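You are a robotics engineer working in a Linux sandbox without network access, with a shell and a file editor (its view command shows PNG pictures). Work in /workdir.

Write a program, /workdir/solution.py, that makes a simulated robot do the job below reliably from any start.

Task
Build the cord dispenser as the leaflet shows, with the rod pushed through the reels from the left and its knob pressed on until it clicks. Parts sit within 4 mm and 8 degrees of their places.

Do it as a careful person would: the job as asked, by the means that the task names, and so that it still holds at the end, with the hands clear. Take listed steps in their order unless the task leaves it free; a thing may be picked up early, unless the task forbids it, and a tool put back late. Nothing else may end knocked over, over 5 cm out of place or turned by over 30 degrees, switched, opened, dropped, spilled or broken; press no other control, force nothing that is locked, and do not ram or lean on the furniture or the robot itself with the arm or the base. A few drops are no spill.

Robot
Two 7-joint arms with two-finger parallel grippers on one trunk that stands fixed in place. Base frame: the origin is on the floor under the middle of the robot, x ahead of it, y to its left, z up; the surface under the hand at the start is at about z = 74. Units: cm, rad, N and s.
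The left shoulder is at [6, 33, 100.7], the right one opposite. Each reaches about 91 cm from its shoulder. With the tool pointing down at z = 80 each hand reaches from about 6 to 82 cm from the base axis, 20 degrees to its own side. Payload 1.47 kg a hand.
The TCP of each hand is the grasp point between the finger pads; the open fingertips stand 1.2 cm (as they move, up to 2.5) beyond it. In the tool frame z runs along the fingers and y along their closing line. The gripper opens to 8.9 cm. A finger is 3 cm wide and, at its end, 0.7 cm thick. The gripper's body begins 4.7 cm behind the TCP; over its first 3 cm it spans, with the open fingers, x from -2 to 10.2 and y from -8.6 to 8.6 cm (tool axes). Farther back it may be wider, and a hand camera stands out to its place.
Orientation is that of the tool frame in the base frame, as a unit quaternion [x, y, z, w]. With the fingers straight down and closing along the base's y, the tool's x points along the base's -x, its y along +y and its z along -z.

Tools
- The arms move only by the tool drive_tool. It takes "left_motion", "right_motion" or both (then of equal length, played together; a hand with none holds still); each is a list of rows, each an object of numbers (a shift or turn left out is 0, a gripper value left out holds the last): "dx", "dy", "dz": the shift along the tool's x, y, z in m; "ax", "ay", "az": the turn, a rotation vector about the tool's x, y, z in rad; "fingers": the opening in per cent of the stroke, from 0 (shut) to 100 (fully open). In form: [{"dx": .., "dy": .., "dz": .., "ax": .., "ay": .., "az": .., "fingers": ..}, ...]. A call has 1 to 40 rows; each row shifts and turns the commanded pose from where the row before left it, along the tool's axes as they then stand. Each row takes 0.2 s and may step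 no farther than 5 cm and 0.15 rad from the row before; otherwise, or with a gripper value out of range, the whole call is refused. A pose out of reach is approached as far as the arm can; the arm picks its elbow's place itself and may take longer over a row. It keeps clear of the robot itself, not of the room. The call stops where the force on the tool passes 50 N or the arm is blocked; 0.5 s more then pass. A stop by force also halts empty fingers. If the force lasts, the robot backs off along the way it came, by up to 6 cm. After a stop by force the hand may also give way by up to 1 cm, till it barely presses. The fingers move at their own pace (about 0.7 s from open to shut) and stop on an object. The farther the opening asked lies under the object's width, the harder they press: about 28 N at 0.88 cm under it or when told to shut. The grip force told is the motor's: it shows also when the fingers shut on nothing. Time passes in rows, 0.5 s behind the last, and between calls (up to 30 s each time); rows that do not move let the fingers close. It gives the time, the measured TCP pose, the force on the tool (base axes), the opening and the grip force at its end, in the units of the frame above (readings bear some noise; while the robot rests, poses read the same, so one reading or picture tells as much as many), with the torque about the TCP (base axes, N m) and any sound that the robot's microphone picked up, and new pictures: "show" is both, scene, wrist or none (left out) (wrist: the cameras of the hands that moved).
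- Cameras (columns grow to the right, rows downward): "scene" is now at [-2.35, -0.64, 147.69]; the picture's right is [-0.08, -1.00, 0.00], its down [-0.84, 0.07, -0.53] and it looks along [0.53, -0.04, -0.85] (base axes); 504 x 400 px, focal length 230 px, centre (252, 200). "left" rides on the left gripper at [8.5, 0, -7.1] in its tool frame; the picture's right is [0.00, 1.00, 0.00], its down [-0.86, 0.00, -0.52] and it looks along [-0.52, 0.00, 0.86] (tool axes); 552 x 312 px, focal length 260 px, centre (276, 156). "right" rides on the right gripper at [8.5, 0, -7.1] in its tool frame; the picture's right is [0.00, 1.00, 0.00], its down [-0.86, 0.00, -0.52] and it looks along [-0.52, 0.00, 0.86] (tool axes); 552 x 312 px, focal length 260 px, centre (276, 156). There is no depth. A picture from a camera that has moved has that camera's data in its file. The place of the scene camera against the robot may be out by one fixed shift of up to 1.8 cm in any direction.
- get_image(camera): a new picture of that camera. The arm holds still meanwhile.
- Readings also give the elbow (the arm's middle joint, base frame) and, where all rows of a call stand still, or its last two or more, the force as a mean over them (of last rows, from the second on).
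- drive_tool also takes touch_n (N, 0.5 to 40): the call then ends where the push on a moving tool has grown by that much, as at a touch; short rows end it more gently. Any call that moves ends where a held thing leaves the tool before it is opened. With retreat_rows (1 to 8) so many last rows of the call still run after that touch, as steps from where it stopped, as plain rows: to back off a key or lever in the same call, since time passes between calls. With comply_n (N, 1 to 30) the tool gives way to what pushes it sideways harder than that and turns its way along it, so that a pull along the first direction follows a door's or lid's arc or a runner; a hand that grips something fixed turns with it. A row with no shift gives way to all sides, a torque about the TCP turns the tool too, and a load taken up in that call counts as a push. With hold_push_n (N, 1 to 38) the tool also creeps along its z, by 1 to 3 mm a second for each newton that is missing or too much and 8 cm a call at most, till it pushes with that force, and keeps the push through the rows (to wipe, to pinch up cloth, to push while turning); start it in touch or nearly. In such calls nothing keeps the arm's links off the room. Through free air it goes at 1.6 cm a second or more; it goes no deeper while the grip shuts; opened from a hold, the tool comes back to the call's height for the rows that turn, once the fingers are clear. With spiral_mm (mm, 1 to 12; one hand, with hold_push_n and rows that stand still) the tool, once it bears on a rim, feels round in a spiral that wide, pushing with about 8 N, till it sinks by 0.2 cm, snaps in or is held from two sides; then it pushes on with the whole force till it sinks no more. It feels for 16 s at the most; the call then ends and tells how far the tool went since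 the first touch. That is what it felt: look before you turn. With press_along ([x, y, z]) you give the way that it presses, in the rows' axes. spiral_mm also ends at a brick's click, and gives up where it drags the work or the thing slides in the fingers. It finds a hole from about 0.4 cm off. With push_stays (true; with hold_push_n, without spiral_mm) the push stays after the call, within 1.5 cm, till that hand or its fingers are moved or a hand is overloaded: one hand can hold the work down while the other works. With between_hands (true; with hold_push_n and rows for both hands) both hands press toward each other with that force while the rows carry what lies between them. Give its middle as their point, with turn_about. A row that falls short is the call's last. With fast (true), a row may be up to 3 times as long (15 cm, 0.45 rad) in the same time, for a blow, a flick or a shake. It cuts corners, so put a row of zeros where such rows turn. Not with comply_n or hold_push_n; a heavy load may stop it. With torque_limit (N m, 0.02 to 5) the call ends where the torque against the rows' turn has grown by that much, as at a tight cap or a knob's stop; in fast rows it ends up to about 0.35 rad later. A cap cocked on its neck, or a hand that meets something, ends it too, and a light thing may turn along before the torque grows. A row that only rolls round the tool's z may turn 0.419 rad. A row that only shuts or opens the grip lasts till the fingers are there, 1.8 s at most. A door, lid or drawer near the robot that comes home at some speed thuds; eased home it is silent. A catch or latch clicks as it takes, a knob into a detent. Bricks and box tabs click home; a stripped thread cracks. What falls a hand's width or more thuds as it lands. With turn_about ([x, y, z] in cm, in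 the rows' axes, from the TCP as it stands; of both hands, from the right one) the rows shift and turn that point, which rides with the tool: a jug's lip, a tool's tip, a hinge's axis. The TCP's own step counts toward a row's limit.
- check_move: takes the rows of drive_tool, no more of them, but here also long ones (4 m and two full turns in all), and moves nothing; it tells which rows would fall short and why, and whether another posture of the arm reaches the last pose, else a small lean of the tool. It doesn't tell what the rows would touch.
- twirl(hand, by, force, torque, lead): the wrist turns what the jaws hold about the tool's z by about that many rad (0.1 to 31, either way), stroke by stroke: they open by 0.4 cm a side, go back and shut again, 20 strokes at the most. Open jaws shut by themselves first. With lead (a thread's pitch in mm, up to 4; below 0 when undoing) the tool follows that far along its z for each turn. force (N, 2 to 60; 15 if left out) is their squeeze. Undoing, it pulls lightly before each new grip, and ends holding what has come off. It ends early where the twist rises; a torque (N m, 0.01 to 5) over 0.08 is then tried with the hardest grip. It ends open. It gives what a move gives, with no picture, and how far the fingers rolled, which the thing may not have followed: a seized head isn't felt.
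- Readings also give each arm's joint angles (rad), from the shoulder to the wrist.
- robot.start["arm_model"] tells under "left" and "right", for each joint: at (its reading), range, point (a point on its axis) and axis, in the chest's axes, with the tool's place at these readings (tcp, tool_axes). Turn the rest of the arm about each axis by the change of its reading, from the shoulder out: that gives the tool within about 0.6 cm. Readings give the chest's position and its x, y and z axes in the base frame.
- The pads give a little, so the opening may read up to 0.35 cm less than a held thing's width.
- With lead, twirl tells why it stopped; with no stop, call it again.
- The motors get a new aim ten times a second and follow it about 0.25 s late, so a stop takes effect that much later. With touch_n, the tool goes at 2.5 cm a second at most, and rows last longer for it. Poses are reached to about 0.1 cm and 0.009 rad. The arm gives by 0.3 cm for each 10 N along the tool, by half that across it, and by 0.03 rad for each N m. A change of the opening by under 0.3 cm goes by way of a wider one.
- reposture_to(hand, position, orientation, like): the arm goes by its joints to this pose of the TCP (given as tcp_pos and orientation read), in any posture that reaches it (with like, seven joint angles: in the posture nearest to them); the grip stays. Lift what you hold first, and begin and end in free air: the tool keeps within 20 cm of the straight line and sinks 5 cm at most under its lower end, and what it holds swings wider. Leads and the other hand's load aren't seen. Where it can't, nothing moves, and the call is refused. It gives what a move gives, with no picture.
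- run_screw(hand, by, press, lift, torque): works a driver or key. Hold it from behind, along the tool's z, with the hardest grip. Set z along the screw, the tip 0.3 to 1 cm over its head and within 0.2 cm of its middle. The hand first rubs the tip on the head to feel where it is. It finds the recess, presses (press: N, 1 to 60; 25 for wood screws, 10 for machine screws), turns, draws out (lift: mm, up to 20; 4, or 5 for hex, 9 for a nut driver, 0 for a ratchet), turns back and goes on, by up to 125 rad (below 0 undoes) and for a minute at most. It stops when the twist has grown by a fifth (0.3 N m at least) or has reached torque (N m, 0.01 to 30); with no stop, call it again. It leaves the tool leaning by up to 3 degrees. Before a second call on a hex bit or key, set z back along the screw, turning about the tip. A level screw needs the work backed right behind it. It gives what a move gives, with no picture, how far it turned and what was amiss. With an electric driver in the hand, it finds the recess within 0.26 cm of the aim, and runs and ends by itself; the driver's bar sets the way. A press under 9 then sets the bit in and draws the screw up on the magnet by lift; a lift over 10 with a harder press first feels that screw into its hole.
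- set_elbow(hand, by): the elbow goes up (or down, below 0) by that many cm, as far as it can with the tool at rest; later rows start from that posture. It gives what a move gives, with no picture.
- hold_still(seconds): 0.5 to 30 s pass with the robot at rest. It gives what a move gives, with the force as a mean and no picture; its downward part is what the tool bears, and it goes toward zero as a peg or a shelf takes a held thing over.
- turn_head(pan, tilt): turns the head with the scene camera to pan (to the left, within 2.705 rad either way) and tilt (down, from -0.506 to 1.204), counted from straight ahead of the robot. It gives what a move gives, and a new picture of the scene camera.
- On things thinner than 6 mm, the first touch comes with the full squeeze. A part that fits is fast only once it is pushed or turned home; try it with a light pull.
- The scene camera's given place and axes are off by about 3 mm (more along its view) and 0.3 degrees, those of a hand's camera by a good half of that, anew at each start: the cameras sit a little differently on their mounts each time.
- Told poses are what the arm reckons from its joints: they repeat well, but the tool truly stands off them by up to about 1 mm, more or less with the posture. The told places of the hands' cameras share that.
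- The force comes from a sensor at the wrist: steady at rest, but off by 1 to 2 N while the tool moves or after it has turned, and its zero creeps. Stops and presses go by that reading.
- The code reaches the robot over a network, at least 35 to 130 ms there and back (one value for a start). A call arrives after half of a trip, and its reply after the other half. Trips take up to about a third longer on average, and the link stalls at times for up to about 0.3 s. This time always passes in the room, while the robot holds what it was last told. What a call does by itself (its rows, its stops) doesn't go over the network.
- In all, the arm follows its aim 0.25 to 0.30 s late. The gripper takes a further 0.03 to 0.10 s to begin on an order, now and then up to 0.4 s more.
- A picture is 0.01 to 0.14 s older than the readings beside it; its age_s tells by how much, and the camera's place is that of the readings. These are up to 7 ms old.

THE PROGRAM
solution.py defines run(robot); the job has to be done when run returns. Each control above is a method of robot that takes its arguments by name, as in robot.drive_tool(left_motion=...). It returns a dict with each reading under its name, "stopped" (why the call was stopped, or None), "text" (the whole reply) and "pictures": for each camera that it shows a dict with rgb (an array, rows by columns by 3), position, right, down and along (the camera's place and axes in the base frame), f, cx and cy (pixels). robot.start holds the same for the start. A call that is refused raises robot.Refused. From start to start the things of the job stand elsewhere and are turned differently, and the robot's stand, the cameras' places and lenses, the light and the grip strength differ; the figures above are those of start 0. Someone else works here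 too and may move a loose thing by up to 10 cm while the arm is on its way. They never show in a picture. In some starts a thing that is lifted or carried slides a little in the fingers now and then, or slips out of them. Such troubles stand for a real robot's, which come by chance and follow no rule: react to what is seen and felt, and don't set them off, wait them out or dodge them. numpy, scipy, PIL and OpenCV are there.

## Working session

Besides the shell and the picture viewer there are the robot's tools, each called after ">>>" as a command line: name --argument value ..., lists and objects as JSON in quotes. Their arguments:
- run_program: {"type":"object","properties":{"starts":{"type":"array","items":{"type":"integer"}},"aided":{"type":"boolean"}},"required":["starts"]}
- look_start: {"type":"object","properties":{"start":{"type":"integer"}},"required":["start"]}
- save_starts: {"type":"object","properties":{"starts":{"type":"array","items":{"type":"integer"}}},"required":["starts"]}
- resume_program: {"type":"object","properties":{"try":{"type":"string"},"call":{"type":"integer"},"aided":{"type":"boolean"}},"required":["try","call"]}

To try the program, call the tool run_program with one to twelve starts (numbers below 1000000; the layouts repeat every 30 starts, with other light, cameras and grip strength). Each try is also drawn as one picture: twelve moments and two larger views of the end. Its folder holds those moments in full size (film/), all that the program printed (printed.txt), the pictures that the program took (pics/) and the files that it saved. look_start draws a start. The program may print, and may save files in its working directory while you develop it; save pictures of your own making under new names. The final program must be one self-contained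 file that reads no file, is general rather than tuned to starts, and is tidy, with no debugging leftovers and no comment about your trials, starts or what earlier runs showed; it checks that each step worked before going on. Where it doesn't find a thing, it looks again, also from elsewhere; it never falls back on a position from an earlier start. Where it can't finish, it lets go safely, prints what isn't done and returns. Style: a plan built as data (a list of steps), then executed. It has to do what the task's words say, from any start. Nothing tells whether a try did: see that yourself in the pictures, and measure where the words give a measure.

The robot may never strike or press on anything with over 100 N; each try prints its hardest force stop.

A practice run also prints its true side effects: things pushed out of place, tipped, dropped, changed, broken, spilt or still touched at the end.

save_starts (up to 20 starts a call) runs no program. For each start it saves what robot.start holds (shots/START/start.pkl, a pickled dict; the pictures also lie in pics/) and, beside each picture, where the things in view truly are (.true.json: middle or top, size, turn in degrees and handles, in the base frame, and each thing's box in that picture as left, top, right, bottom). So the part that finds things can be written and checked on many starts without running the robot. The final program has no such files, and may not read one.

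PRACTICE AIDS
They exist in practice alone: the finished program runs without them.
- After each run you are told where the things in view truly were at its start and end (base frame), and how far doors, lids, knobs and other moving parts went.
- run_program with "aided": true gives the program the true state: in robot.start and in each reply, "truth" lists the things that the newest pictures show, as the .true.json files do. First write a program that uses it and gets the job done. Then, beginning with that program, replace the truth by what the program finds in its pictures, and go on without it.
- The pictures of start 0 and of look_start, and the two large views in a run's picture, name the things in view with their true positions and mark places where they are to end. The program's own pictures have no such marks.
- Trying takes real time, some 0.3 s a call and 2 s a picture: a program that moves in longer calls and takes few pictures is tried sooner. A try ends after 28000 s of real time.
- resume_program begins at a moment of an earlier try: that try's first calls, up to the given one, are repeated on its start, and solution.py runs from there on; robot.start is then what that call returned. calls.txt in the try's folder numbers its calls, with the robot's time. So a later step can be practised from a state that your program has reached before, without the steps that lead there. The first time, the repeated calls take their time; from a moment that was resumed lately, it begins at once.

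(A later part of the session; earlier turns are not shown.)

```bash
cd /workdir; cat dev/src/8_job*
```

```text
# ---------------------------------------------------------------- the job

ROD_ROOM = [box((-29, 0), both(3.5, AXLE_Y), (3.4, 12)), box((-20, 0), both(2, AXLE_Y), (2, 12))]
KNOB_ROOM = [box((0, 20), both(9, AXLE_Y), (3.4, 12)), box((0, 14), both(3, AXLE_Y), (2, 12))]
HEADROOM = box(both(16), both(9, AXLE_Y), (7, 16))
GLEAM_NOISE = 0.015
PECKS = 0.35 * np.array([0 * Z, Z, -Z, Y, -Y, Z + Y, -Z - Y, Z - Y, Y - Z])


def upright_on_table(place):
    return shift(*place[:2, 3], TABLE) @ turn(Z, heading(place))


class Job(Hands):
    """The steps of the leaflet, each with a test of whether it is done."""

    def __init__(self, robot):
        super().__init__(robot)
        self.clicked = False

    def suits_base(self, place, margin):
        """Whether the base faces the robot at this pose, with room for the hands where they still have to go."""
        world = self.world
        strokes = [HEADROOM] + ROD_ROOM * (not self.is_seated("rod")) + KNOB_ROOM * (not self.knob_clicked())
        fixed = [(world.place(name), SHAPES[name].blocks) for name in world.load(None)
                 if name not in PARTS or (name == "comb" and not self.knob_clicked())]
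        return (abs(wrap(heading(place) + PI / 2)) < 0.3 + 0.1 * (margin < 0)
                and place[1, 3] < world.wall - 33 - min(margin, 0)
                and separation([(place, SHAPES["base"].blocks[:3])], world.solids(["base"])) > margin
                and separation([(place, strokes)], fixed) > min(margin, 0.2))

    def base_spot(self):
        """The nearest place that suits the base."""
        now = upright_on_table(self.world.place("base"))

        def cost(place):
            return (gap(place, now) + 0.5 * np.hypot(place[0, 3] - 47, place[1, 3])
                    + 12 * abs(wrap(heading(place) + PI / 2)))

        spots = [shift(now[0, 3] + x, now[1, 3] + y, TABLE) @ turn(Z, yaw - PI / 2)
                 for x in range(-8, 9, 2) for y in range(-12, 13, 2) for yaw in (0, -0.2, 0.2)]
        for margin, place in itertools.product((3.0, 1.5, 0.4), sorted(spots, key=cost)):
            if place[0, 3] > self.world.front + 5 and self.suits_base(place, margin):
                return place
        raise Trouble("there is no free place for the base")

    def base_ready(self):
        world = self.world
        if world.holder("base") is not None or world.place("base")[2, 2] < 0.998:
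            return False
        return self.is_seated("comb") or self.suits_base(world.place("base"), -0.8 if world.load("base") else -0.1)

    def set_base(self):
        """Stands the base with its pins toward the robot and with room along its axle."""
        world = self.world
        self.find("base")
        if self.base_ready():
            return
        if world.holder("base") is None:
            self.recover(put_down=True)
        arm = self.fetch("base", self.base_spot())
        self.travel(arm, shift(z=3) @ self.base_spot() @ self.grip["base"].tool)
        view = self.look(arm)
        self.check_held(arm, "base", [view])
        world.observe(view)
        goal = self.base_spot() @ inverse(world.things["base"][1])
        self.travel(arm, shift(z=2.5) @ goal)
        self.body.drive(arm, [shift(z=-0.6) @ goal], step=0.3, touch_n=4)
        self.let_go(arm, "base", None, 2)
        world.put("base", upright_on_table(world.place("base")))
        if "base" not in world.observe(self.look(arm)):
            raise Trouble("the base is not seen standing on the table")

    def tool_for(self, name, offset):
        """The tool's pose that puts the held part at its seat, shifted by offset along the base's axes."""
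        return self.world.place("base") @ pose(offset) @ PARTS[name].seat @ inverse(self.world.things[name][1])

    def offset(self, name):
        return (inverse(self.world.place("base")) @ self.world.place(name))[:3, 3] - PARTS[name].seat[:3, 3]

    def is_seated(self, name, slack=(0.45, 0.35, 0.35)):
        if self.world.holder(name) != "base":
            return False
        local, seat = self.world.things[name][1], PARTS[name].seat
        return bool((np.abs(local[:3, 3] - seat[:3, 3]) < slack).all()) and angle(local, seat) < 0.25

    def vantage(self, arm, target, slant, working):
        """A pose from which a hand sees a point of the base from its own side, turned by slant to front or back.

        It keeps clear of the solids in working.
        """
        base = self.world.place("base")
        for (distance, height), swing in itertools.product(((24, 0.6), (27, 0.62), (30, 0.65), (34, 0.65)),
                                                           (slant, -slant, 0.6 * slant)):
            out = apply(turn(Z, heading(base) + PI / 2 + arm.side * (PI / 2 + swing)) @ turn(Y, -height), X)
            tool = frame(apply(base, target) + distance * out, -out, np.cross(out, Z)) @ inverse(arm.mount)
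            hand = [(tool, hand_blocks(STROKE))]
            if separation(hand, working) > 3 and self.world.room(hand) > 2 and arm.solve(tool) is not None:
                return tool
        return None

    def watch(self, arm, name, offsets, slant):
        """Has the other hand watch the place where this one holds a part at these offsets from its seat."""
        watcher = self.body.other(arm)
        working = [solid for offset in offsets for solid in self.loaded(arm, self.tool_for(name, offset))]
        tool = self.vantage(watcher, (PARTS[name].seat[0, 3], AXLE_Y, 5), slant, working)
        if tool is None:
            self.park(watcher)
        elif not alike(watcher.tool, tool, 3.5, 0.15):
            self.travel(watcher, tool, STROKE, firm=True)

    def base_views(self, arm):
        """Both hands' views. The base is measured in this hand's if that shows it, and sets the other camera right."""
        world, views = self.world, [self.look(arm), self.look(self.body.other(arm))]
        shown = [view.shows(SHAPES["base"], world.place("base")) for view in views]
        lead, second = views if shown[0] > min(0.35, shown[1]) else views[::-1]
        if not world.follow("base", lead, 0.2):
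            if not world.follow("base", second, 0.2):
                world.forget("base")
                raise Trouble("the base is not where it was")
        elif second.shows(SHAPES["base"], world.place("base")) > 0.3:
            score, base = world.fit("base", world.place("base"), [second])
            if (score or 0) > PLAUSIBLE:
                second.camera = world.place("base") @ inverse(base) @ second.camera
        return views

    def measure(self, arm, name):
        """Measures the held part against the base."""
        world, views = self.world, self.base_views(arm)
        self.check_held(arm, name, views)
        if name == "rod":
            place, axis = world.place(name), arm.tool[:3, 1]
            swing = gleam_swing(views[1], place, axis)
            swing *= swing ** 2 / (swing ** 2 + GLEAM_NOISE ** 2)
            world.put(name, pose(place[:3, 3]) @ turn(axis, swing) @ pose(axes=place[:3, :3]), arm)
            if angle(world.things[name][1], inverse(self.grip[name].tool)) > 0.13:
                self.way[name] = self.way[name]._replace(fitter=None)
                raise Trouble("the rod has turned in the fingers")

    def line_up(self, arm, name, stages, slant=0.3):
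        """Brings the held part by sight through these offsets from its seat; the first lies above everything."""
        before = self.world.place("base")
        self.travel(arm, self.tool_for(name, stages[0]))
        self.watch(arm, name, stages + [0.4 * stages[-1]], slant)
        self.measure(arm, name)
        for goals in (stages[1:], stages[-1:], stages[-1:], []):
            if not alike(self.world.place("base"), before, 1.5, 0.1):
                raise Trouble("the base has moved")
            if goals and not alike(arm.tool, self.tool_for(name, goals[-1]), 0.12, 0.015):
                for goal in goals:
                    self.descend(arm, self.tool_for(name, goal))
                self.measure(arm, name)

    def review(self, arm, name):
        """Measures a part that has been left in the base, and forgets it if it is not seen there."""
        world, views = self.world, self.base_views(arm)
        base, seat = world.place("base"), PARTS[name].seat
        guesses, spread = [world.place(name)], LOOSE * 0.2
        if name in ("rod", "knob"):
            guesses, spread = [base @ shift(x) @ seat for x in self.offset(name)[0] + np.arange(-3, 3.1, 0.6)], ON_AXLE
        fits = [world.fit(name, guess, views, spread, base[:3, :3]) for guess in guesses + [base @ seat]]
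        score, place = max(((score or 0, place) for score, place in fits), key=first)
        world.put(name, place, "base")
        if score < 0.5 * (GONE + PLAUSIBLE):
            world.forget(name)
            raise Trouble(f"the {name} is not seen in the base")

    @contextlib.contextmanager
    def way_back(self, arm):
        """On trouble within, the hand first returns to where it is now."""
        start = arm.aim
        try:
            yield
        except Trouble:
            self.body.drive(arm, [start], step=1.0)
            raise

    def get(self, name, done, base=UPRIGHT):
        """Finds a part and gives the arm that then holds it; None if it turns out to be where it should."""
        self.find(name)
        return None if done(name) else self.fetch(name, self.world.place("base") @ base)

    def lower_in(self, name, entry, guided, spread):
        """Lowers a part into its seat. It first meets the base at the height entry, and is guided from guided down."""
        if not (arm := self.get(name, self.is_seated)):
            return
        self.line_up(arm, name, [max(entry + 2.5, 7) * Z, (entry + 0.5) * Z])
        self.body.move(arm, self.tool_for(name, (entry + 0.4) * Z))
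        self.body.drive(arm, [self.tool_for(name, -0.4 * Z)], step=0.25, touch_n=5)
        if self.offset(name)[2] > guided:
            down = (-arm.tool[2, :3]).tolist()
            self.body.drive(arm, [arm.aim], still=2, hold_push_n=8, spiral_mm=3, press_along=down)
            arm.aim = arm.tool
        if self.offset(name)[2] > guided:
            raise Trouble(f"the {name} does not go down")
        self.let_go(arm, name, "base", spread)
        self.review(arm, name)

    def rod_started(self, name):
        """Whether the rod runs through the left hole and the first reel."""
        if self.world.holder(name) != "base":
            return False
        local = self.world.things[name][1]
        _, y, z = apply(local, (-WALL_X - local[0, 3]) * Z)
        return local[0, 2] > 0.98 and local[0, 3] + ROD_LENGTH > -3 and np.hypot(y - AXLE_Y, z - AXLE_Z) < 0.9

    def at_wall(self, out):
        """The pose at which the fingers stand either side of the hole in the right wall, that far from it."""
        return self.world.place("base") @ grips((WALL_X + 1.5 + out, AXLE_Y, RAIL_Z), -Z, Y, 3.0, [-1])[0].tool

    @contextlib.contextmanager
    def base_backed(self):
        """Within, the right hand keeps the base from sliding along its axle."""
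        arm = self.body.right
        self.travel(arm, shift(z=5) @ self.at_wall(1), 3.0, firm=True)
        for out in (1, 0.05):
            self.descend(arm, self.at_wall(out))
        try:
            yield
        finally:
            self.leave_end(arm)

    def feed_rod(self, arm, out):
        """Pushes the held rod in until it stands out that far, and tells whether it got there.

        Where the tip catches, it is drawn back and set a little aside: past the left hole, by leaning the rod.
        The base goes along with the hand that backs it, which gives way a little.
        """
        world, backer, hole = self.world, self.body.other(arm), shift(0.5 - WALL_X, AXLE_Y, AXLE_Z)
        base, backed_at, x = world.place("base"), backer.tool[:3, 3], self.offset("rod")[0]
        axle, home = base[:3, 0], shift(-x) @ inverse(base @ hole) @ arm.aim
        for aside in PECKS:
            depth = ROD_LENGTH + x
            peck = pose(aside) if depth < 2 else turn(np.cross(X, aside), 1 / max(depth, 7))
            course = world.place("base") @ hole @ peck
            if aside.any():
                self.body.drive(arm, [pose(-axle) @ arm.aim, course @ shift(x - 1) @ home], step=0.5)
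            self.body.drive(arm, [course @ shift(-out) @ home], step=0.4, still=1, touch_n=7)
            world.put("base", base @ shift((backer.tool[:3, 3] - backed_at) @ axle))
            x = self.offset("rod")[0]
            if x > min(-out, 0) - 0.8:
                world.put("rod", world.place("base") @ shift(x) @ PARTS["rod"].seat, arm)
                return True
        return False

    def start_rod(self, name):
        """Feeds the rod through the left wall and the first reels, as far as the fingers on its shaft allow."""
        if not (arm := self.get(name, self.rod_started, shift(-8))):
            return
        outside = -(ROD_LENGTH + 1.5) * X
        self.line_up(arm, name, [outside + 5 * Z, outside, -(ROD_LENGTH + 0.6) * X], 1.1)
        self.body.move(arm, self.tool_for(name, -(ROD_LENGTH + 0.5) * X))
        fingers = apply(inverse(self.world.things[name][1]), (-1.5, 0, fingertip(1.0)))[2]
        with self.base_backed(), self.way_back(arm):
            for out in (13.5, fingers + 0.7):
                if not self.feed_rod(arm, out):
                    raise Trouble("the rod does not go in")
                before = self.world.place("base")
                self.base_views(arm)
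                if not alike(self.world.place("base"), before, 1, 0.1):
                    raise Trouble("the base has moved")
        self.let_go(arm, name, "base", 1.5)

    def check_rod(self):
        """Measures from above its head how far the rod is in."""
        self.travel(self.body.left, shift(z=5) @ self.world.place("rod") @ BY_HEAD.tool, wide(BY_HEAD))
        self.review(self.body.left, "rod")

    def push_rod(self, name):
        """Takes the rod by its head and pushes it home."""
        arm = self.body.left
        self.recover(put_down=True)
        self.check_rod()
        if self.is_seated(name) or not self.rod_started(name):
            return
        with self.base_backed():
            self.descend(arm, self.world.place(name) @ BY_HEAD.tool)
            self.close_on(arm, name, BY_HEAD, wide(BY_HEAD))
            try:
                self.feed_rod(arm, -1.0)
            finally:
                self.let_go(arm, name, "base", 1.5)
        self.check_rod()

    def at_end(self, side, out):
        """The pose at which shut fingers touch the rod's head (side -1) or its knob (1), that much short of home."""
        tips = (side * (WALL_X + KNOB_LENGTH + 1.5 + out), AXLE_Y, AXLE_Z - 1.2)
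        return self.world.place("base") @ grips(tips, -Z, Y, 0, [-side])[0].tool

    def back_rod(self):
        """Sets the left hand's shut fingers against the rod's head."""
        arm = self.body.left
        self.travel(arm, shift(z=5) @ self.at_end(-1, 1.2), 0, firm=True)
        self.descend(arm, self.at_end(-1, 1.2))
        self.body.drive(arm, [self.at_end(-1, 0)], step=0.3, touch_n=10)

    def leave_end(self, arm):
        aside = pose(-1.2 * arm.side * self.world.place("base")[:3, 0]) @ arm.aim
        self.body.move(arm, aside, shift(z=HOVER) @ aside)

    def press(self, arm, tool_at):
        """Presses the knob on in short steps until it clicks or the push gets hard."""
        heard, axle = len(self.body.sounds), self.world.place("base")[:3, 0]
        for out in (0.5, 0.1, -0.2, -0.5, -0.8, -1.1, -1.4):
            reply = self.body.drive(arm, [tool_at(out)], step=0.2, still=1, touch_n=20)
            self.clicked |= any("snap" in sound or "click" in sound for sound in self.body.sounds[heard:])
            if self.clicked or reply["stopped"] or arm.force @ axle > 24:
                return

    def knob_started(self, name="knob"):
        return self.is_seated(name, (1.0, 0.4, 0.4))

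    def knob_clicked(self, name="knob"):
        return self.clicked and self.knob_started(name)

    def start_knob(self, name):
        """Puts the knob on the rod's tip and presses it on, while the left hand backs the rod's head."""
        self.check_rod()
        if not self.is_seated("rod") or not (arm := self.get(name, self.knob_started)):
            return
        self.clicked = False
        self.line_up(arm, name, [4 * X + 5 * Z, 4 * X, 2.4 * X], 1.1)
        with self.way_back(arm):
            self.back_rod()
            self.body.move(arm, self.tool_for(name, 2.0 * X))
            self.body.drive(arm, [self.tool_for(name, 0.7 * X)], step=0.2, still=1, touch_n=6)
            if self.offset(name)[0] > 1.1 or arm.force @ self.world.place("base")[:3, 0] > 5:
                raise Trouble("the knob does not go on the rod")
        try:
            self.press(arm, lambda out: self.tool_for(name, out * X))
        finally:
            self.let_go(arm, name, "base", 1.5)
        self.leave_end(self.body.left)
        self.review(arm, name)

    def click_knob(self, name):
        """Presses on the knob's end with shut fingers, against the left hand."""
        arm = self.body.right
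        self.travel(arm, shift(z=5) @ self.at_end(1, 2), 0)
        self.back_rod()
        self.descend(arm, self.at_end(1, 2))
        self.press(arm, lambda out: self.at_end(1, out))
        for hand in (arm, self.body.left):
            self.leave_end(hand)
        self.body.set_fingers(arm, STROKE)
        self.review(arm, name)

    def hands_clear(self):
        return all(arm.tool[2, 3] > TABLE + 20 and not self.world.load(arm) for arm in self.body.arms)

    def clear_hands(self):
        self.recover(put_down=True)
        for arm in self.body.arms:
            self.park(arm)


Step = collections.namedtuple("Step", "outcome done action part details", defaults=((), ()))

PLAN = [
    Step("table looked over", Job.is_surveyed, Job.survey),
    Step("base standing with its pins toward the robot", Job.base_ready, Job.set_base),
    Step("first divider in its slot", Job.is_seated, Job.lower_in, ("first divider",), (1.8, 1.1, 1.2)),
    Step("second divider in its slot", Job.is_seated, Job.lower_in, ("second divider",), (1.8, 1.1, 1.2)),
    Step("red reel in the left bay", Job.is_seated, Job.lower_in, ("red reel",), (4.4, 2.6, 1.2)),
    Step("yellow reel in the middle bay", Job.is_seated, Job.lower_in, ("yellow reel",), (3.5, 2.6, 1.2)),
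    Step("blue reel in the right bay", Job.is_seated, Job.lower_in, ("blue reel",), (4.4, 2.6, 1.2)),
    Step("rod started from the left", Job.rod_started, Job.start_rod, ("rod",)),
    Step("rod pushed through the reels", Job.is_seated, Job.push_rod, ("rod",)),
    Step("knob on the rod", Job.knob_started, Job.start_knob, ("knob",)),
    Step("knob pressed on until it clicks", Job.knob_clicked, Job.click_knob, ("knob",)),
    Step("comb on its pins", Job.is_seated, Job.lower_in, ("comb",), (1.6, 0.9, 0.7)),
    Step("hands clear", Job.hands_clear, Job.clear_hands),
]
PATIENCE = 9


def run(robot):
    """Always works on the first step of the plan that is not done, so that it goes back where something came undone."""
    job, tries = Job(robot), collections.Counter()

    def undone():
        return [step for step in PLAN if not step.done(job, *step.part)]

    while (steps := undone()) and tries[steps[0]] < PATIENCE:
        step = steps[0]
        tries[step] += 1
        try:
            step.action(job, *step.part, *step.details)
        except (Trouble, ValueError) as trouble:
            print(f"Trouble on the way to '{step.outcome}': {trouble}.")
            with contextlib.suppress(Trouble, ValueError):
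                job.recover(put_down=tries[step] % 3 == 0)
    if undone():
        with contextlib.suppress(Trouble, ValueError):
            job.clear_hands()
        print("Not done:", "; ".join(step.outcome for step in undone()))
```

```bash
cd /workdir; ls runs/032_start3 | head -30; tail -50 runs/032_start3/dev.log | cut -c1-200; cat runs/032_start3/printed.txt | tail -20
```

```text
calls.pkl
calls.txt
dev.log
film
film.png
ov_001.jpg
ov_002.jpg
ov_003.jpg
ov_004.jpg
ov_005.jpg
ov_006.jpg
ov_007.jpg
ov_008.jpg
ov_009.jpg
ov_010.jpg
ov_011.jpg
ov_012.jpg
ov_013.jpg
ov_014.jpg
ov_015.jpg
ov_016.jpg
ov_017.jpg
ov_018.jpg
ov_019.jpg
ov_020.jpg
ov_021.jpg
ov_022.jpg
ov_023.jpg
ov_024.jpg
ov_025.jpg
    fit base 0.67 moved [-0.1   0.13  0.06] err[-0.14  0.05  0.08]
#827 t1762.8 drive l n7 {} p[ 43.81  19.98 101.04] F[-0.6 -1.2  0.7] o8.88 g0.1 q3=0.12 q7=-2.88   
#828 t1763.9 drive l n2 {} p[ 43.84  20.02 100.99] F[-0.9 -0.8  0.5] o8.88 g0.0 q3=0.12 q7=-2.88   
  view 243 left
    fit base 0.71 moved [ 0.04 -0.08 -0.01] err[-0.1  -0.04  0.07]
> hunt knob
    locate knob 0.00  cpu 1.0
#830 t1768.0 drive l n7 {} p[ 45.62   7.96 101.02] F[-0.7 -0.9  0.5] o8.88 g0.0 q3=0.21 q7=-2.65   
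#831 t1769.1 drive l n2 {} p[ 45.6    7.97 101.03] F[-1.  -0.8  0.6] o8.88 g0.0 q3=0.21 q7=-2.65   
  view 244 left
    fit base 0.68 moved [-0.    0.   -0.01] err[-0.1  -0.04  0.06]
#833 t1771.8 drive l n4 {} p[ 45.58  20.02 100.98] F[-1.1 -0.6  1. ] o8.88 g0.2 q3=0.15 q7=-2.88   
#834 t1772.8 drive l n2 {} p[ 45.61  19.98 100.97] F[-0.7 -0.8  0.7] o8.88 g0.0 q3=0.15 q7=-2.88   
  view 245 left
    fit base 0.69 moved [ 0.07 -0.06 -0.  ] err[-0.04 -0.1   0.06]
> hunt knob
    locate knob 0.00  cpu 0.1
#836 t1776.9 drive l n11 {} p[ 35.63   1.99 101.  ] F[-0.9 -0.9  0.5] o8.88 g0.1 q3=0.33 q7=-2.50   
#837 t1777.9 drive l n2 {} p[ 35.63   2.   101.01] F[-1.1 -0.4  0.7] o8.88 g0.1 q3=0.33 q7=-2.51   
  view 246 left
    fit base 0.7 moved [0.06 0.12 0.01] err[0.02 0.03 0.07]
#839 t1780.6 drive l n4 {} p[ 35.55  14.06 101.03] F[-1.1 -0.9  0.4] o8.88 g0.0 q3=0.22 q7=-2.75   
#840 t1781.6 drive l n2 {} p[ 35.58  13.98 101.04] F[-1.  -0.9  0.7] o8.88 g0.1 q3=0.23 q7=-2.75   
  view 247 left
    fit base 0.72 moved [-0.01 -0.05 -0.01] err[ 0.01 -0.02  0.06]
> hunt knob
    locate knob 0.65 at [40.14 16.57 76.44] up [-0.92 -0.17 -0.35] err[49.94 43.37 75.34] cpu 1.6
#842 t1786.0 drive l n9 {} p[44.19 11.37 87.64] F[-1.  -1.   0.7] o8.88 g0.1 q3=0.17 q7=-2.41   
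#843 t1787.0 drive l n2 {} p[44.08 11.37 87.65] F[-0.9 -1.   0.7] o8.88 g0.0 q3=0.17 q7=-2.41   
  view 248 left
#845 t1796.2 drive l n40 {} p[43.03 17.57 88.62] F[ 0.  -1.1 -0.4] o8.88 g0.1 q3=-0.41 q7=1.23   
#846 t1799.2 drive l n12 {} p[42.6  19.58 88.91] F[-0.4 -0.8  0.4] o8.88 g0.1 q3=-0.49 q7=2.41   
#847 t1800.7 repos l n0 {} p[42.63 19.57 88.92] F[-0.4 -0.7  0.1] o8.88 g0.1 q3=-0.16 q7=2.43   
#848 t1801.7 drive l n2 {} p[42.63 19.58 88.9 ] F[-0.5 -0.7  0.2] o8.88 g0.0 q3=-0.16 q7=2.43   
  view 249 left
    locate knob 0.48 at [40.27 16.62 76.34] up [-0.91 -0.16 -0.38] err[50.07 43.42 75.24] cpu 1.7
> fetch knob
> choose_way knob
  way right->right z[ 0.07  0.39 -0.92] w2.2 o4.4 cpu 0.1
> pick knob
#850 t1806.8 drive l n9 {} p[56.03 21.01 98.01] F[-0.2 -0.9 -0.2] o8.88 g0.0 q3=-0.15 q7=1.79   
#851 t1807.8 drive l n2 {} p[56.01 21.04 98.02] F[-0.2 -1.1  0. ] o8.88 g0.1 q3=-0.15 q7=1.79   
#852 t1815.0 drive r n31 {} p[39.57 13.83 86.47] F[-0.2 -0.1 -0.1] o4.4 g0.1 q3=0.02 q7=-1.04   
#853 t1816.1 drive r n2 {} p[39.57 13.87 85.5 ] F[-0.4  0.1 -0.2] o4.4 g0.1 q3=0.03 q7=-1.06   
  view 250 right
    fit knob 0.28 moved [-0.03  0.38 -0.  ] err[50.02 43.81 75.24]
!!! the knob is not where it was
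> recover
#855 t1818.0 drive r n1 {} p[39.57 13.85 86.54] F[-0.4 -0.2 -0.3] o4.4 g0.0 q3=0.03 q7=-1.04   
> recover
Trouble on the way to 'first divider in its slot': a part slipped out of the fingers.
Trouble on the way to 'knob on the rod': a part slipped out of the fingers.
Trouble on the way to 'knob on the rod': there is no way to take hold of the knob.
Trouble on the way to 'knob on the rod': there is no way to take hold of the knob.
Trouble on the way to 'knob on the rod': there is no way to take hold of the knob.
Trouble on the way to 'knob on the rod': there is no way to take hold of the knob.
Trouble on the way to 'knob on the rod': there is no way to take hold of the knob.
Trouble on the way to 'knob on the rod': the left hand met something on its way.
Trouble on the way to 'knob on the rod': the knob is not between the fingers.
Trouble on the way to 'knob on the rod': the knob is not where it was.
Not done: knob on the rod; knob pressed on until it clicks; comb on its pins; hands clear
calls 855 views 250 real 1936 cpu 334
```

```bash
cd /workdir; cat dev/src/5_world* dev/src/6_grips*
```

```text
# ---------------------------------------------------------------- what stands where

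EXACT, SURE, PLAUSIBLE, GONE = 0.7, 0.58, 0.45, 0.3
WALL_GAP = 8.0
OVER_BASE = box(both(8), both(5.2), (FLOOR_Z, 12))


def separation(some, others):
    """A lower bound of the distance between two lists of solids (pose, blocks); below 0 where they overlap."""
    least = 5.0
    for (place_a, blocks_a), (place_b, blocks_b) in itertools.product(some, others):
        b_in_a, a_in_b = inverse(place_a) @ place_b, inverse(place_b) @ place_a
        middles = apply(b_in_a, [b.middle for b in blocks_b])
        radii = np.array([b.radius for b in blocks_b])
        for a in blocks_a:
            for k in np.flatnonzero(a.distance(middles) - radii < least):
                least = min(least, max(a.outside(apply(b_in_a, blocks_b[k].corners)),
                                       blocks_b[k].outside(apply(a_in_b, a.corners))))
    return least


def corners_of(solids):
    return np.vstack([apply(place, block.corners) for place, blocks in solids for block in blocks])


def lowest(solids):
    return corners_of(solids)[:, 2].min()


def mean_of(scores):
    scores = [score for score in scores if score is not None]
    return float(np.mean(scores)) if scores else None


class World:
    """Each known thing with its holder (None for the table, another thing's name or an arm) and its pose there."""

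    def __init__(self, body):
        self.body, self.things = body, {name: ("rest", local) for name, local in ON_REST.items()}
        self.wall, self.front = max(arm.tool[1, 3] for arm in body.arms) + 14, 40.0
        self.fallen, self.last_seen = set(), {}

    def holder(self, name):
        return self.things[name][0] if name in self.things else "unknown"

    def place(self, name):
        if name not in self.things:
            raise Trouble(f"the {name} is not where it was")
        holder, local = self.things[name]
        return local if holder is None else (holder.tool if isinstance(holder, Arm) else self.place(holder)) @ local

    def put(self, name, place, holder=None):
        anchor = UPRIGHT if holder is None else holder.tool if isinstance(holder, Arm) else self.place(holder)
        self.things[name] = (holder, inverse(anchor) @ place)

    def set_down(self, name, place):
        """Notes a part that lies on the table or on the base; there it takes the likeness nearest to its seat."""
        shape, part = SHAPES[name], PARTS[name]
        base = self.place("base") if name != "base" and self.known("base") else None
        if base is not None and separation([(place, shape.blocks)], [(base, [OVER_BASE])]) < 0:
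            likeness = min(part.likenesses, key=lambda same: angle(place @ same, base @ part.seat))
            self.put(name, place @ likeness, "base")
        else:
            self.put(name, shape.settled(place))

    def forget(self, name):
        """Drops a thing's place. If it did not stand on the table, it may now lie in any attitude."""
        if self.holder(name) is not None:
            self.fallen.add(name)
        self.last_seen[name] = self.place(name)
        del self.things[name]

    def load(self, holder):
        """What a thing or an arm carries, with the poses there."""
        return {name: local for name, (carrier, local) in self.things.items() if carrier == holder}

    def known(self, name):
        holder = self.holder(name)
        return holder is None or isinstance(holder, Arm) or (holder != "unknown" and self.known(holder))

    def solids(self, without=()):
        return [(self.place(name), SHAPES[name].blocks) for name in self.things
                if self.known(name) and name not in without and self.holder(name) not in without]

    def view(self, arm, picture):
        other = self.body.other(arm)
        screens = [(arm.tool, finger_blocks(arm.opening)), (other.tool, hand_blocks(other.opening))]
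        return View(picture, arm.tool @ arm.mount, screens)

    def room(self, solids, without=()):
        """How far these solids stay from the wall and from all other things."""
        return min(self.wall - corners_of(solids)[:, 1].max(), separation(solids, self.solids(without)))

    def fit(self, name, guess, views, spread=ON_TABLE, axes=np.eye(3), reaches=(5, 3, 2, 1.5)):
        """Fits a thing to the views from a guess: its score, None where it is out of sight, and its pose.

        Seen from the side, the gleam on the held rod's shaft outshines its outline, so that only its head counts.
        """
        held, load = isinstance(self.holder(name), Arm), self.load(name)
        shape = ROD_HEAD if held and name == "rod" else SHAPES[name]
        near = [(p, blocks) for p, blocks in self.solids([name]) if gap(p, guess) < 30]
        carried = [(guess @ local, SHAPES[part].blocks) for part, local in load.items()]
        place = refine(shape, guess, views, spread, axes, near + carried, reaches)
        group = [(shape, place)] + [(SHAPES[part], place @ local) for part, local in load.items()]
        trust = 0.9 if held and name != "rod" else 0.0
        own, *others = [mean_of(agreement(s, p, view, near + [(q, t.blocks) for t, q in group if q is not p], trust)
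                                for view in views) for s, p in group]
        support = mean_of(others)
        return (own if own is None or support is None else 0.6 * own + 0.4 * support), place

    def climb(self, name, view, best):
        """Fits a thing of the table from guesses round its best pose so far, as long as that gives a better one."""
        while True:
            start = best
            for x, y in itertools.product((-0.7, 0, 0.7), repeat=2):
                guess = shift(x, y) @ SHAPES[name].settled(start[1])
                score, place = self.fit(name, guess, [view], reaches=(8, 5, 3, 2, 1.5))
                if (score or 0) > best[0] + 0.04:
                    best = (score, place)
            if best is start:
                return best

    def nearby(self, name, view):
        """Fits a thing of the table at its known place, or a little off it."""
        guess = SHAPES[name].settled(self.place(name))
        best = self.fit(name, guess, [view])
        if best[0] is None or best[0] > EXACT:
            return best
        score, place = self.fit(name, guess, [view], UNMOVED, reaches=(3, 2, 1.5))
        return self.climb(name, view, max(best, (score or 0, place), key=first))

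    def search(self, name, view):
        """The best pose of a thing that stands on the table in this view, near its known place if it has one."""
        shape, best = SHAPES[name], (0.0, None)
        for guess in standing_poses(shape, view, self.solids([name])):
            if not self.known(name) or gap(guess, self.place(name)) < 14:
                score, place = self.fit(name, guess, [view])
                if (score or 0) > best[0] and view.shows(shape, place) > 0.6:
                    best = (score, place)
        return self.climb(name, view, best) if best[0] > GONE else best

    def locate(self, name, views, hints):
        """The best pose of a thing in any attitude in two views, with its score; hints are poses worth trying."""
        shape, fits = SHAPES[name], [(0.0, None)]
        lookalikes = [(self.place(other), SHAPES[other].blocks) for other in self.things if self.known(other) and (
            name == "base" if other == "rest" else SHAPES[other].colour in (shape.colour, "print"))]
        for guess in hints + tumbled_poses(shape, views, lookalikes):
            score, place = self.fit(name, guess, views, LOOSE, reaches=(6, 4, 3, 2, 1.5))
            solid = [(place, shape.blocks)]
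            height = lowest(solid) - TABLE
            floating = min(height, separation(solid, self.solids([name]))) if height > 0.4 else 0
            fits.append(((score or 0) - 0.3 * max(0, -height - 0.2, floating - 0.4), place))
        return max(fits, key=first)

    def follow(self, name, view, least=0.6):
        """Confirms a thing of the table at its place, or finds it elsewhere, or forgets it. True if it was seen."""
        score, place = None, None
        if self.known(name) and view.shows(SHAPES[name], self.place(name)) > least:
            score, place = self.nearby(name, view)
        if (score or 0) < SURE and (name == "base" or name not in self.fallen):
            found, elsewhere = self.search(name, view)
            from_afar = name == "base" and view.eye[2] > TABLE + 28
            if found > max(SURE - 0.1 * from_afar, (score or 0) + 0.05):
                score, place = found, elsewhere
        if score is not None and score > PLAUSIBLE:
            self.put(name, place)
            return True
        if score is not None and score < GONE:
            self.forget(name)
        return False

    def follow_all(self, view):
        """Follows all that stands on the table and gives the names of what was seen."""
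        return [name for name in SHAPES if name != "leaflet" and self.holder(name) in (None, "unknown")
                and self.follow(name, view)]

    def widen_bounds(self):
        """The table reaches at least as far as what stands on it, and the wall is some way beyond."""
        if self.known("rest"):
            corners = corners_of(self.solids(["leaflet", *self.fallen]))
            self.wall, self.front = max(self.wall, corners[:, 1].max() + WALL_GAP), min(self.front, corners[:, 0].min())

    def observe(self, view):
        seen = self.follow_all(view)
        if "rest" in seen:
            self.widen_bounds()
        return seen

    def confirm(self, views):
        """Drops what these views don't bear out, such as a drawing taken for a part, and seeks it anew in them."""
        seen = [name for view in views for name in self.follow_all(view)]
        for name in self.load(None):
            if name not in seen + ["leaflet"]:
                self.forget(name)
                for view in views:
                    self.follow(name, view)
        self.widen_bounds()

    def open_spots(self, name, near, wanted):
        """Points of the table well away from its edges: first those with the wanted room round them, near a point."""
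        spots = np.array([(x, y, TABLE + 0.7) for x in np.arange(self.front + 6, 70, 3)
                          for y in np.arange(-36, self.wall - 19, 3)])
        room = np.min([block.distance(apply(inverse(place), spots))
                       for place, blocks in self.solids([name]) for block in blocks], axis=0)
        cost = 0.15 * np.linalg.norm(spots[:, :2] - near[:2], axis=1) - np.minimum(room, wanted)
        return spots[cost.argsort(), :2]


# ---------------------------------------------------------------- grips and seats

Grip = collections.namedtuple("Grip", "tool width")

# A part's seat in the base, the turns that leave it alike, the grips that seat it, the grips in which the
# other hand can pass it on, and the pinches (middle, closing line, width) that can lift it from anywhere.
Part = collections.namedtuple("Part", "seat likenesses grips helps pinches")


def grips(tips, approach, closing, width, senses=(1, -1)):
    """Tool poses in a part's frame, with the middle of the fingertips at tips."""
    z = unit(approach)
    origin = np.asarray(tips) - z * fingertip(width)
    return [Grip(pose(origin, np.column_stack([np.cross(s * closing, z), s * closing, z])), width) for s in senses]


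HALF_TURNS = [UPRIGHT, turn(Z, PI)]
SPINS = [turn(Z, spin) for spin in np.arange(24) * PI / 12]
BY_HEAD = grips((0.9, 0, -2.1), X, Y, 2 * KNOB_R, [1])[0]


def pinches_across(z, width):
    return [((0, 0, z), spin[:3, 0], width) for spin in SPINS[:12]]


def divider_part(x):
    helps = [grip for s in (1, -1) for grip in grips((0.22 * s, 0, 1.85), s * X, Z, 3.7)]
    pinches = [((0, 0, 1.85), Y, 5.7)] + [((0, y, 1.85), axis, width) for y in (0, 1.6, -1.6)
                                          for axis, width in ((X, 0.8), (Z, 3.7))]
    return Part(shift(x, AXLE_Y, FLOOR_Z), HALF_TURNS, grips((0, 0, 2.2), -Z, Y, 5.7), helps, pinches)


def reel_part(x):
    helps = [grip for s in (1, -1) for grip in grips((0, 0, 1.25 * s), s * Z, X, 2 * REEL_R)]
    return Part(shift(x, AXLE_Y, REEL_Z) @ turn(Y, PI / 2), SPINS + [spin @ DOWN for spin in SPINS],
                grips((0.8, 0, 0), X, Y, 2 * REEL_R), helps, [((0, 0, 0), Z, REEL_W)] + pinches_across(0, 2 * REEL_R))


def rod_part():
    fitting = grips((1, 0, 6), X + 0.27 * Z, Y, 1.0, [1]) + grips((0.62, 0, 6), X, Y, 1.0, [1])
    pinches = [pinch for z in (3.5, 6, 8.5) for pinch in pinches_across(z, 1.0)]
    return Part(shift(-WALL_X) @ ALONG_AXLE, SPINS, fitting, [], pinches)


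def knob_part():
    width = 2 * KNOB_R
    fitting = grips((-0.8, 0, -1.05), Z - 0.47 * X, Y, width, [1]) + grips((-0.9, 0, -2.1), -X, Y, width, [-1])
    pinches = [((0, 0, -1.1), Z, KNOB_LENGTH)] + pinches_across(-1.0, width)
    return Part(shift(WALL_X) @ ALONG_AXLE @ DOWN, SPINS, fitting, [], pinches)


def comb_part():
    helps = [grip for s in (1, -1) for x in (4.2, -4.2) for grip in grips((x, 0.6 * s, 1.5), s * Y, Z, 3.0)]
    pinches = [((x, 0, 1.5), axis, width) for x in (0, 2.2, -2.2, 4.2, -4.2) for axis, width in ((Y, 1.6), (Z, 3.0))]
    return Part(shift(0, PIN_Y, FLOOR_Z), HALF_TURNS, grips((0, 0, 1.8), -Z, Y, 1.6), helps, pinches)


PARTS = {
    "base": Part(UPRIGHT, [UPRIGHT], grips((0, AXLE_Y, 1.9), -Z, Y, 2 * RAIL_Y), [], []),
    "first divider": divider_part(SLOT_X),
    "second divider": divider_part(-SLOT_X),
    "red reel": reel_part(-BAY_X),
    "yellow reel": reel_part(0),
    "blue reel": reel_part(BAY_X),
    "rod": rod_part(),
    "knob": knob_part(),
    "comb": comb_part(),
}
```

View /workdir/runs/032_start3/film.png

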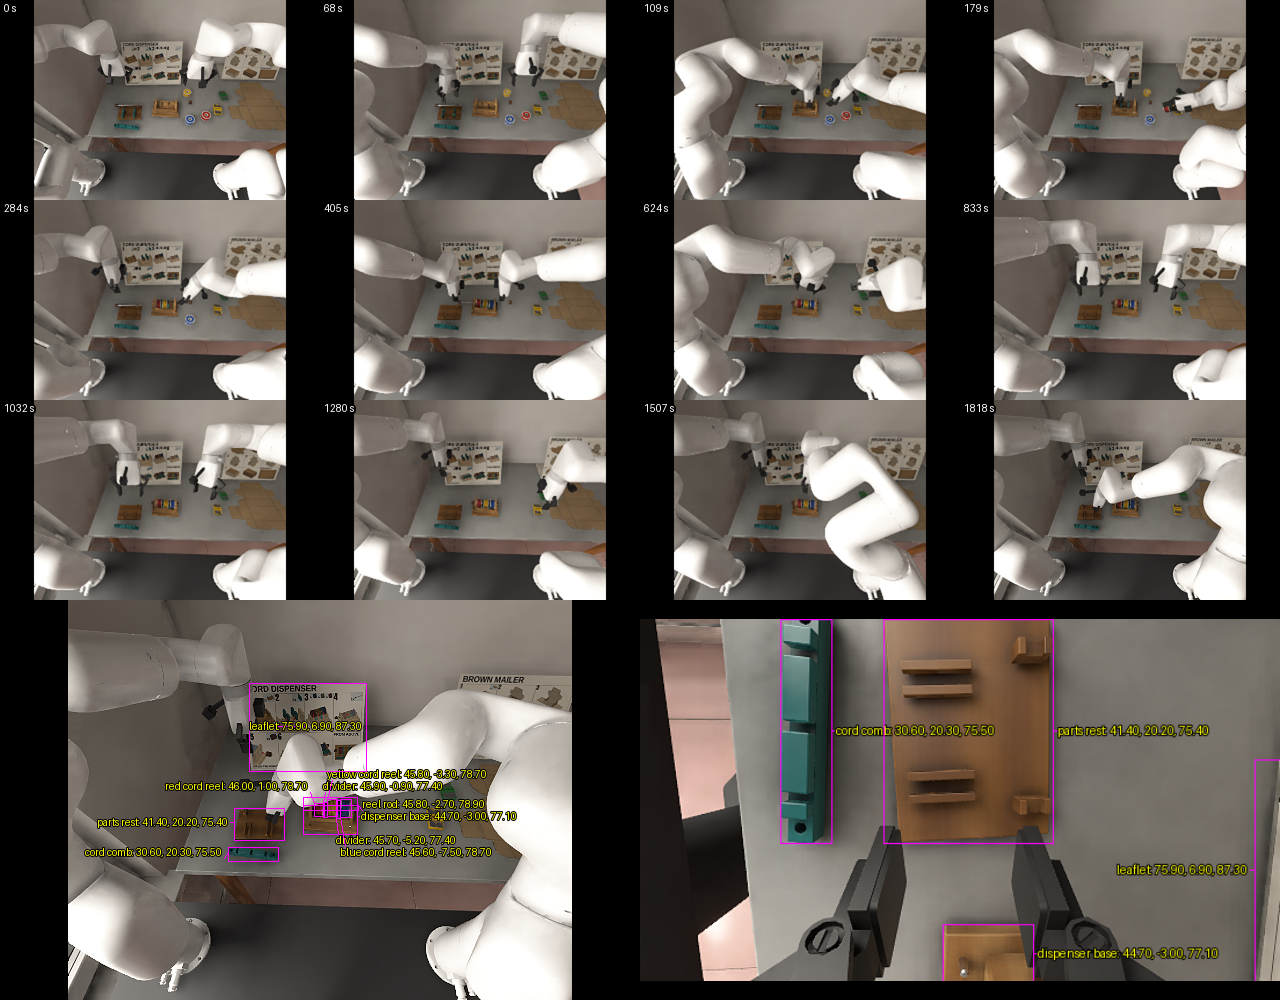

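```bash
cd /workdir; sed -n '/=== step 9/,$p' runs/032_start3/dev.log | head -70 | cut -c1-220; ls runs/032_start3 | grep -v '^ov_'; ls runs/032_start3/pics | sed -n 60,100p
```

```text
=== step 9 knob on the rod (after call 251)
#252 t430.3 drive l n2 {} p[46.28  6.15 85.37] F[ 0.  -0.1  0. ] o4.4 g0.1 q3=0.00 q7=2.12   
> review rod
  view 80 left
  view 81 right
    fit base 0.73 moved [ 0.03 -0.02 -0.01] err[-0.03 -0.1   0.02]
    fit base 0.63 moved [0.1  0.23 0.04] rot [ 0.02  0.01 -0.08] err[0.07 0.13 0.05]
    offset rod [-0.1   0.01 -0.07] rot [ 0.   -0.04 -0.06]
    reviewed rod [0.84, 0.84, 0.35] off [-0.11 -0.   -0.07] err[-0.07 -0.03 -0.12]
> fetch knob
> choose_way knob
  way right->right z[-0.37 -0.21 -0.9 ] w2.2 o4.4 cpu 0.3
> pick knob
#255 t435.8 drive r n17 {} p[ 53.3  -18.11  86.3 ] F[ 0.2  0.7 -0.2] o4.35 g0.2 q3=0.14 q7=-0.11   
#256 t436.8 drive r n2 {} p[ 53.21 -18.22  84.44] F[ 0.5  0.7 -0.2] o4.35 g0.0 q3=0.14 q7=-0.11   
  view 82 right
    fit knob 0.92 moved [-0.03 -0.08 -0.01] err[-0.08 -0.07 -0.07]
#258 t438.0 drive r n1 {} p[ 52.48 -18.8   82.71] F[0.5 0.7 0.1] o4.35 g0.1 q3=0.14 q7=-0.10   
#259 t441.5 drive r n14 {'touch_n': 5} p[ 50.18 -20.06  77.25] F[0.4 0.  0. ] o4.35 g0.2 q3=0.13 q7=-0.09   
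  view 83 right
    fit knob 0.85 moved [-0.08 -0.06  0.02] rot [ 0.01  0.01 -0.  ] err[-0.16 -0.13 -0.05]
#261 t443.0 drive r n2 {} p[ 50.18 -20.07  77.26] F[ 0.1 -0.3  0.1] o2.19 g24.8 q3=0.13 q7=-0.09   
#262 t444.5 drive r n4 {} p[ 50.24 -20.1   79.72] F[ 0.2  0.1 -0.4] o2.19 g25.0 q3=0.13 q7=-0.10   
> line_up knob
#263 t449.1 drive r n20 {} p[ 45.23 -17.41  85.38] F[ 0.4 -2.1 -0.8] o0.0 g20.7 q3=0.44 q7=-2.58   ['heard: thud, thud']
#264 t449.9 drive r n2 {} p[ 45.14 -17.37  85.32] F[ 0.  -1.6 -1. ] o0.0 g20.4 q3=0.44 q7=-2.58 STOP row 1 (right hand): the held thing left the tool; the commanded pose is now the  
!!! a part slipped out of the fingers
> recover
#265 t450.7 drive r n1 {} p[ 45.12 -17.38  85.93] F[ 0.  -1.4 -0.9] o0.0 g20.2 q3=0.44 q7=-2.57   
=== step 9 knob on the rod (after call 265)
#266 t451.7 drive l n2 {} p[46.14  6.02 85.38] F[ 0.1  0.  -0.2] o4.4 g0.1 q3=0.00 q7=2.12   
> review rod
  view 84 left
  view 85 right
    fit base 0.7 moved [-0.04 -0.03 -0.  ] err[-0.07 -0.12  0.01]
    fit base 0.67 moved [0.05 0.21 0.05] rot [0.21 0.06 0.15] err[-0.02  0.08  0.06]
    offset rod [-0.11 -0.   -0.07] rot [ 0.   -0.01 -0.01]
    reviewed rod [0.86, 0.86, 0.32] off [-0.14  0.01 -0.  ] err[-0.09 -0.02 -0.06]
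#269 t458.1 drive r n16 {} p[ 48.84 -21.21 100.88] F[-0.1 -1.3 -1.3] o8.88 g0.1 q3=0.54 q7=-2.80   
#270 t460.3 repos r n0 {} p[ 48.83 -21.19 100.97] F[-0.1 -1.4 -1.1] o8.88 g0.0 q3=0.02 q7=-2.93   
#271 t461.3 drive r n2 {} p[ 48.83 -21.2  100.97] F[-0.4 -1.3 -0.7] o8.88 g0.0 q3=0.02 q7=-2.93   
  view 86 right
    fit base 0.62 moved [0.09 0.18 0.05] err[0.02 0.06 0.06]
#273 t464.0 drive r n4 {} p[ 48.88  -9.15 101.04] F[-0.3 -1.5 -0.5] o8.88 g0.0 q3=0.11 q7=-2.70   
#274 t465.1 drive r n2 {} p[ 48.79  -9.17 101.  ] F[-0.5 -1.2 -1. ] o8.88 g0.0 q3=0.11 q7=-2.70   
  view 87 right
    fit base 0.63 moved [-0.04 -0.01  0.02] err[-0.01  0.05  0.08]
    search green case 0.53 at [ 57.18 -44.51  73.98] err[ 0.18 -0.01  0.03]
> hunt knob
    locate knob 0.58 at [43.93  1.43 79.27] up [-0.72  0.25  0.65] err[53.73 28.23 78.17] cpu 1.5
#276 t476.8 drive r n40 {} p[ 37.74 -27.2   98.37] F[-0.4 -0.3 -0.2] o8.88 g0.0 q3=0.00 q7=1.12   
#277 t478.6 drive r n6 {} p[ 36.03 -29.99  98.03] F[-0.7 -0.5 -0.4] o8.88 g0.0 q3=0.07 q7=1.63   
#278 t479.6 drive r n2 {} p[ 36.04 -30.    98.03] F[-0.3 -0.5 -0.1] o8.88 g0.0 q3=0.07 q7=1.63   
#279 t484.0 drive l n16 {} p[43.87 -2.46 91.48] F[ 0.6  0.3 -0.5] o8.88 g0.0 q3=0.20 q7=1.00   
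#280 t485.1 drive l n2 {} p[43.86 -2.45 91.47] F[ 0.5  0.3 -0.3] o8.88 g0.2 q3=0.20 q7=1.00   
  view 88 left
    fit base 0.7 moved [-0.05  0.04 -0.03] err[-0.06  0.09  0.05]
#282 t489.3 drive l n15 {} p[40.24  1.84 91.63] F[ 0.2 -0.2 -0.1] o8.88 g0.0 q3=0.10 q7=2.82   
#283 t490.4 drive l n2 {} p[40.24  1.83 91.64] F[ 0.   0.1 -0.2] o8.88 g0.1 q3=0.10 q7=2.82   
  view 89 left
    fit base 0.68 moved [ 0.06 -0.06  0.02] err[0.   0.03 0.08]
    locate knob 0.00 at [ 45.41 -11.08  78.26] up [ 1.   -0.    0.02] err[55.21 15.72 77.16] cpu 1.2
#285 t501.4 drive r n40 {} p[ 43.75 -23.48 100.44] F[-0.2 -1.1 -0.9] o8.88 g0.1 q3=-0.28 q7=-2.10   
#286 t503.9 drive r n9 {} p[ 45.6  -21.96 101.02] F[-0.7 -1.5 -0.8] o8.88 g0.2 q3=-0.20 q7=-2.97   
#287 t504.9 drive r n2 {} p[ 45.6  -21.98 101.03] F[-0.7 -1.8 -1. ] o8.88 g0.1 q3=-0.20 q7=-2.97   
  view 90 right
    fit base 0.63 moved [-0.03  0.05 -0.01] err[-0.03  0.08  0.07]
#289 t509.0 drive l n11 {} p[43.98 21.99 97.96] F[ 0.2 -0.1 -0.5] o8.88 g0.0 q3=-0.23 q7=1.91   
#290 t510.1 drive l n2 {} p[44.   21.99 98.  ] F[ 0.1  0.  -0.5] o8.88 g0.0 q3=-0.23 q7=1.91   
#291 t511.5 drive r n4 {} p[ 45.58  -9.99 101.  ] F[-0.2 -1.4 -1.2] o8.88 g0.1 q3=-0.17 q7=-2.77   
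calls.pkl
calls.txt
dev.log
film
film.png
pics
printed.txt
snaps.pkl
solution.py
views.pkl
107_left.png
108_right.json
108_right.png
112_right.json
112_right.png
115_right.json
115_right.png
121_right.json
121_right.png
124_left.json
124_left.png
126_left.json
126_left.png
137_left.json
137_left.png
138_right.json
138_right.png
140_left.json
140_left.png
141_right.json
141_right.png
147_left.json
147_left.png
148_right.json
148_right.png
152_right.json
152_right.png
155_right.json
155_right.png
161_right.json
161_right.png
164_left.json
164_left.png
166_left.json
166_left.png
177_left.json
177_left.png
178_right.json
178_right.png
181_left.json
181_left.png
```

```bash
cd /workdir; cat > /tmp/locstat.py <<'E'
import re,glob,numpy as np,collections
rows=collections.defaultdict(list)
for f in sorted(glob.glob('runs/0[23]*_start*/dev.log')):
    run=f.split('/')[1]
    if int(run[:3])<24: continue
    k=0
    for l in open(f):
        if l.startswith('> hunt'): k=0
        m=re.match(r'\s+locate (.+?) ([\d.]+) at \[(.*?)\] up \[(.*?)\] err\[(.*?)\]',l)
        if m:
            k+=1
            e=np.linalg.norm([float(x) for x in m.group(5).split()])
            rows[m.group(1),k].append((float(m.group(2)),e,run,m.group(3)))
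for key,r in sorted(rows.items()):
    t=sorted(s for s,e,_,_ in r if e<1.2); fa=sorted((s,run) for s,e,run,_ in r if e>=1.2 and s>0.3)
    print(key,'true',t,'\n    false',[(s,ru[:3]+ru[9:]) for s,ru in fa][-14:])
E
python /tmp/locstat.py; grep -n "knob" dev/src/2_shapes* dev/src/3_vision* | head -20
```

```text
('comb', 1) true [0.71, 0.72, 0.74, 0.77, 0.87, 0.87, 0.87, 0.87, 0.88, 0.88, 0.89, 0.89, 0.9, 0.9] 
    false []
('comb', 2) true [0.75, 0.75, 0.76, 0.79, 0.8, 0.8, 0.8, 0.8, 0.81, 0.81, 0.82, 0.82, 0.83, 0.84] 
    false []
('first divider', 1) true [0.78] 
    false []
('first divider', 2) true [0.75] 
    false []
('knob', 1) true [0.51, 0.57, 0.57, 0.58, 0.62, 0.63, 0.69, 0.77, 0.77, 0.79, 0.83, 0.87, 0.91] 
    false [(0.51, '0323'), (0.51, '0323'), (0.52, '0323'), (0.53, '0323'), (0.58, '0323'), (0.58, '0323'), (0.59, '0323'), (0.61, '0323'), (0.61, '0323'), (0.62, '0323'), (0.65, '0323'), (0.68, '0323'), (0.83, '0323'), (0.99, '0323')]
('knob', 2) true [0.53, 0.55, 0.56, 0.68, 0.72, 0.73, 0.75, 0.76, 0.77, 0.81, 0.82, 0.84, 0.89] 
    false [(0.32, '0323'), (0.36, '0323'), (0.4, '0323'), (0.43, '0323'), (0.45, '0323'), (0.47, '0323'), (0.48, '0323'), (0.48, '0323'), (0.48, '0323'), (0.49, '0323'), (0.5, '0323'), (0.56, '0323'), (0.61, '0323'), (0.62, '0323')]
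('rod', 1) true [0.57, 0.62, 0.63, 0.63, 0.63, 0.63, 0.64, 0.64, 0.65, 0.65, 0.65, 0.66, 0.66, 0.66, 0.66, 0.67, 0.67, 0.67, 0.67, 0.68, 0.68, 0.68, 0.68, 0.69, 0.69, 0.69, 0.7, 0.7, 0.7, 0.71, 0.72, 0.72, 0.79] 
    false []
('rod', 2) true [0.71, 0.72, 0.73, 0.73, 0.73, 0.74, 0.74, 0.74, 0.74, 0.74, 0.74, 0.74, 0.74, 0.74, 0.74, 0.74, 0.74, 0.74, 0.75, 0.75, 0.76, 0.76, 0.76, 0.77, 0.77, 0.77, 0.78, 0.78, 0.78, 0.78, 0.79, 0.8, 0.82] 
    false []
dev/src/2_shapes.py:159:def knob_shape(cones, marks, stances, radius=KNOB_R, length=KNOB_LENGTH, bevel=0.35):
dev/src/2_shapes.py:160:    """The knob and the rod's head have their open face at z = 0 and their closed end below it."""
dev/src/2_shapes.py:192:    "rod": knob_shape([(0, 0.49, ROD_LENGTH - 0.7, 0.49), (ROD_LENGTH - 0.7, 0.49, ROD_LENGTH, 0.18)],
dev/src/2_shapes.py:194:    "knob": knob_shape([], [ring(0.52, 0)], [DOWN, shift(z=KNOB_R) @ turn(Y, PI / 2)]),
dev/src/2_shapes.py:197:ROD_HEAD = knob_shape([], [], [], radius=1.07, length=2.15, bevel=0.3)
```

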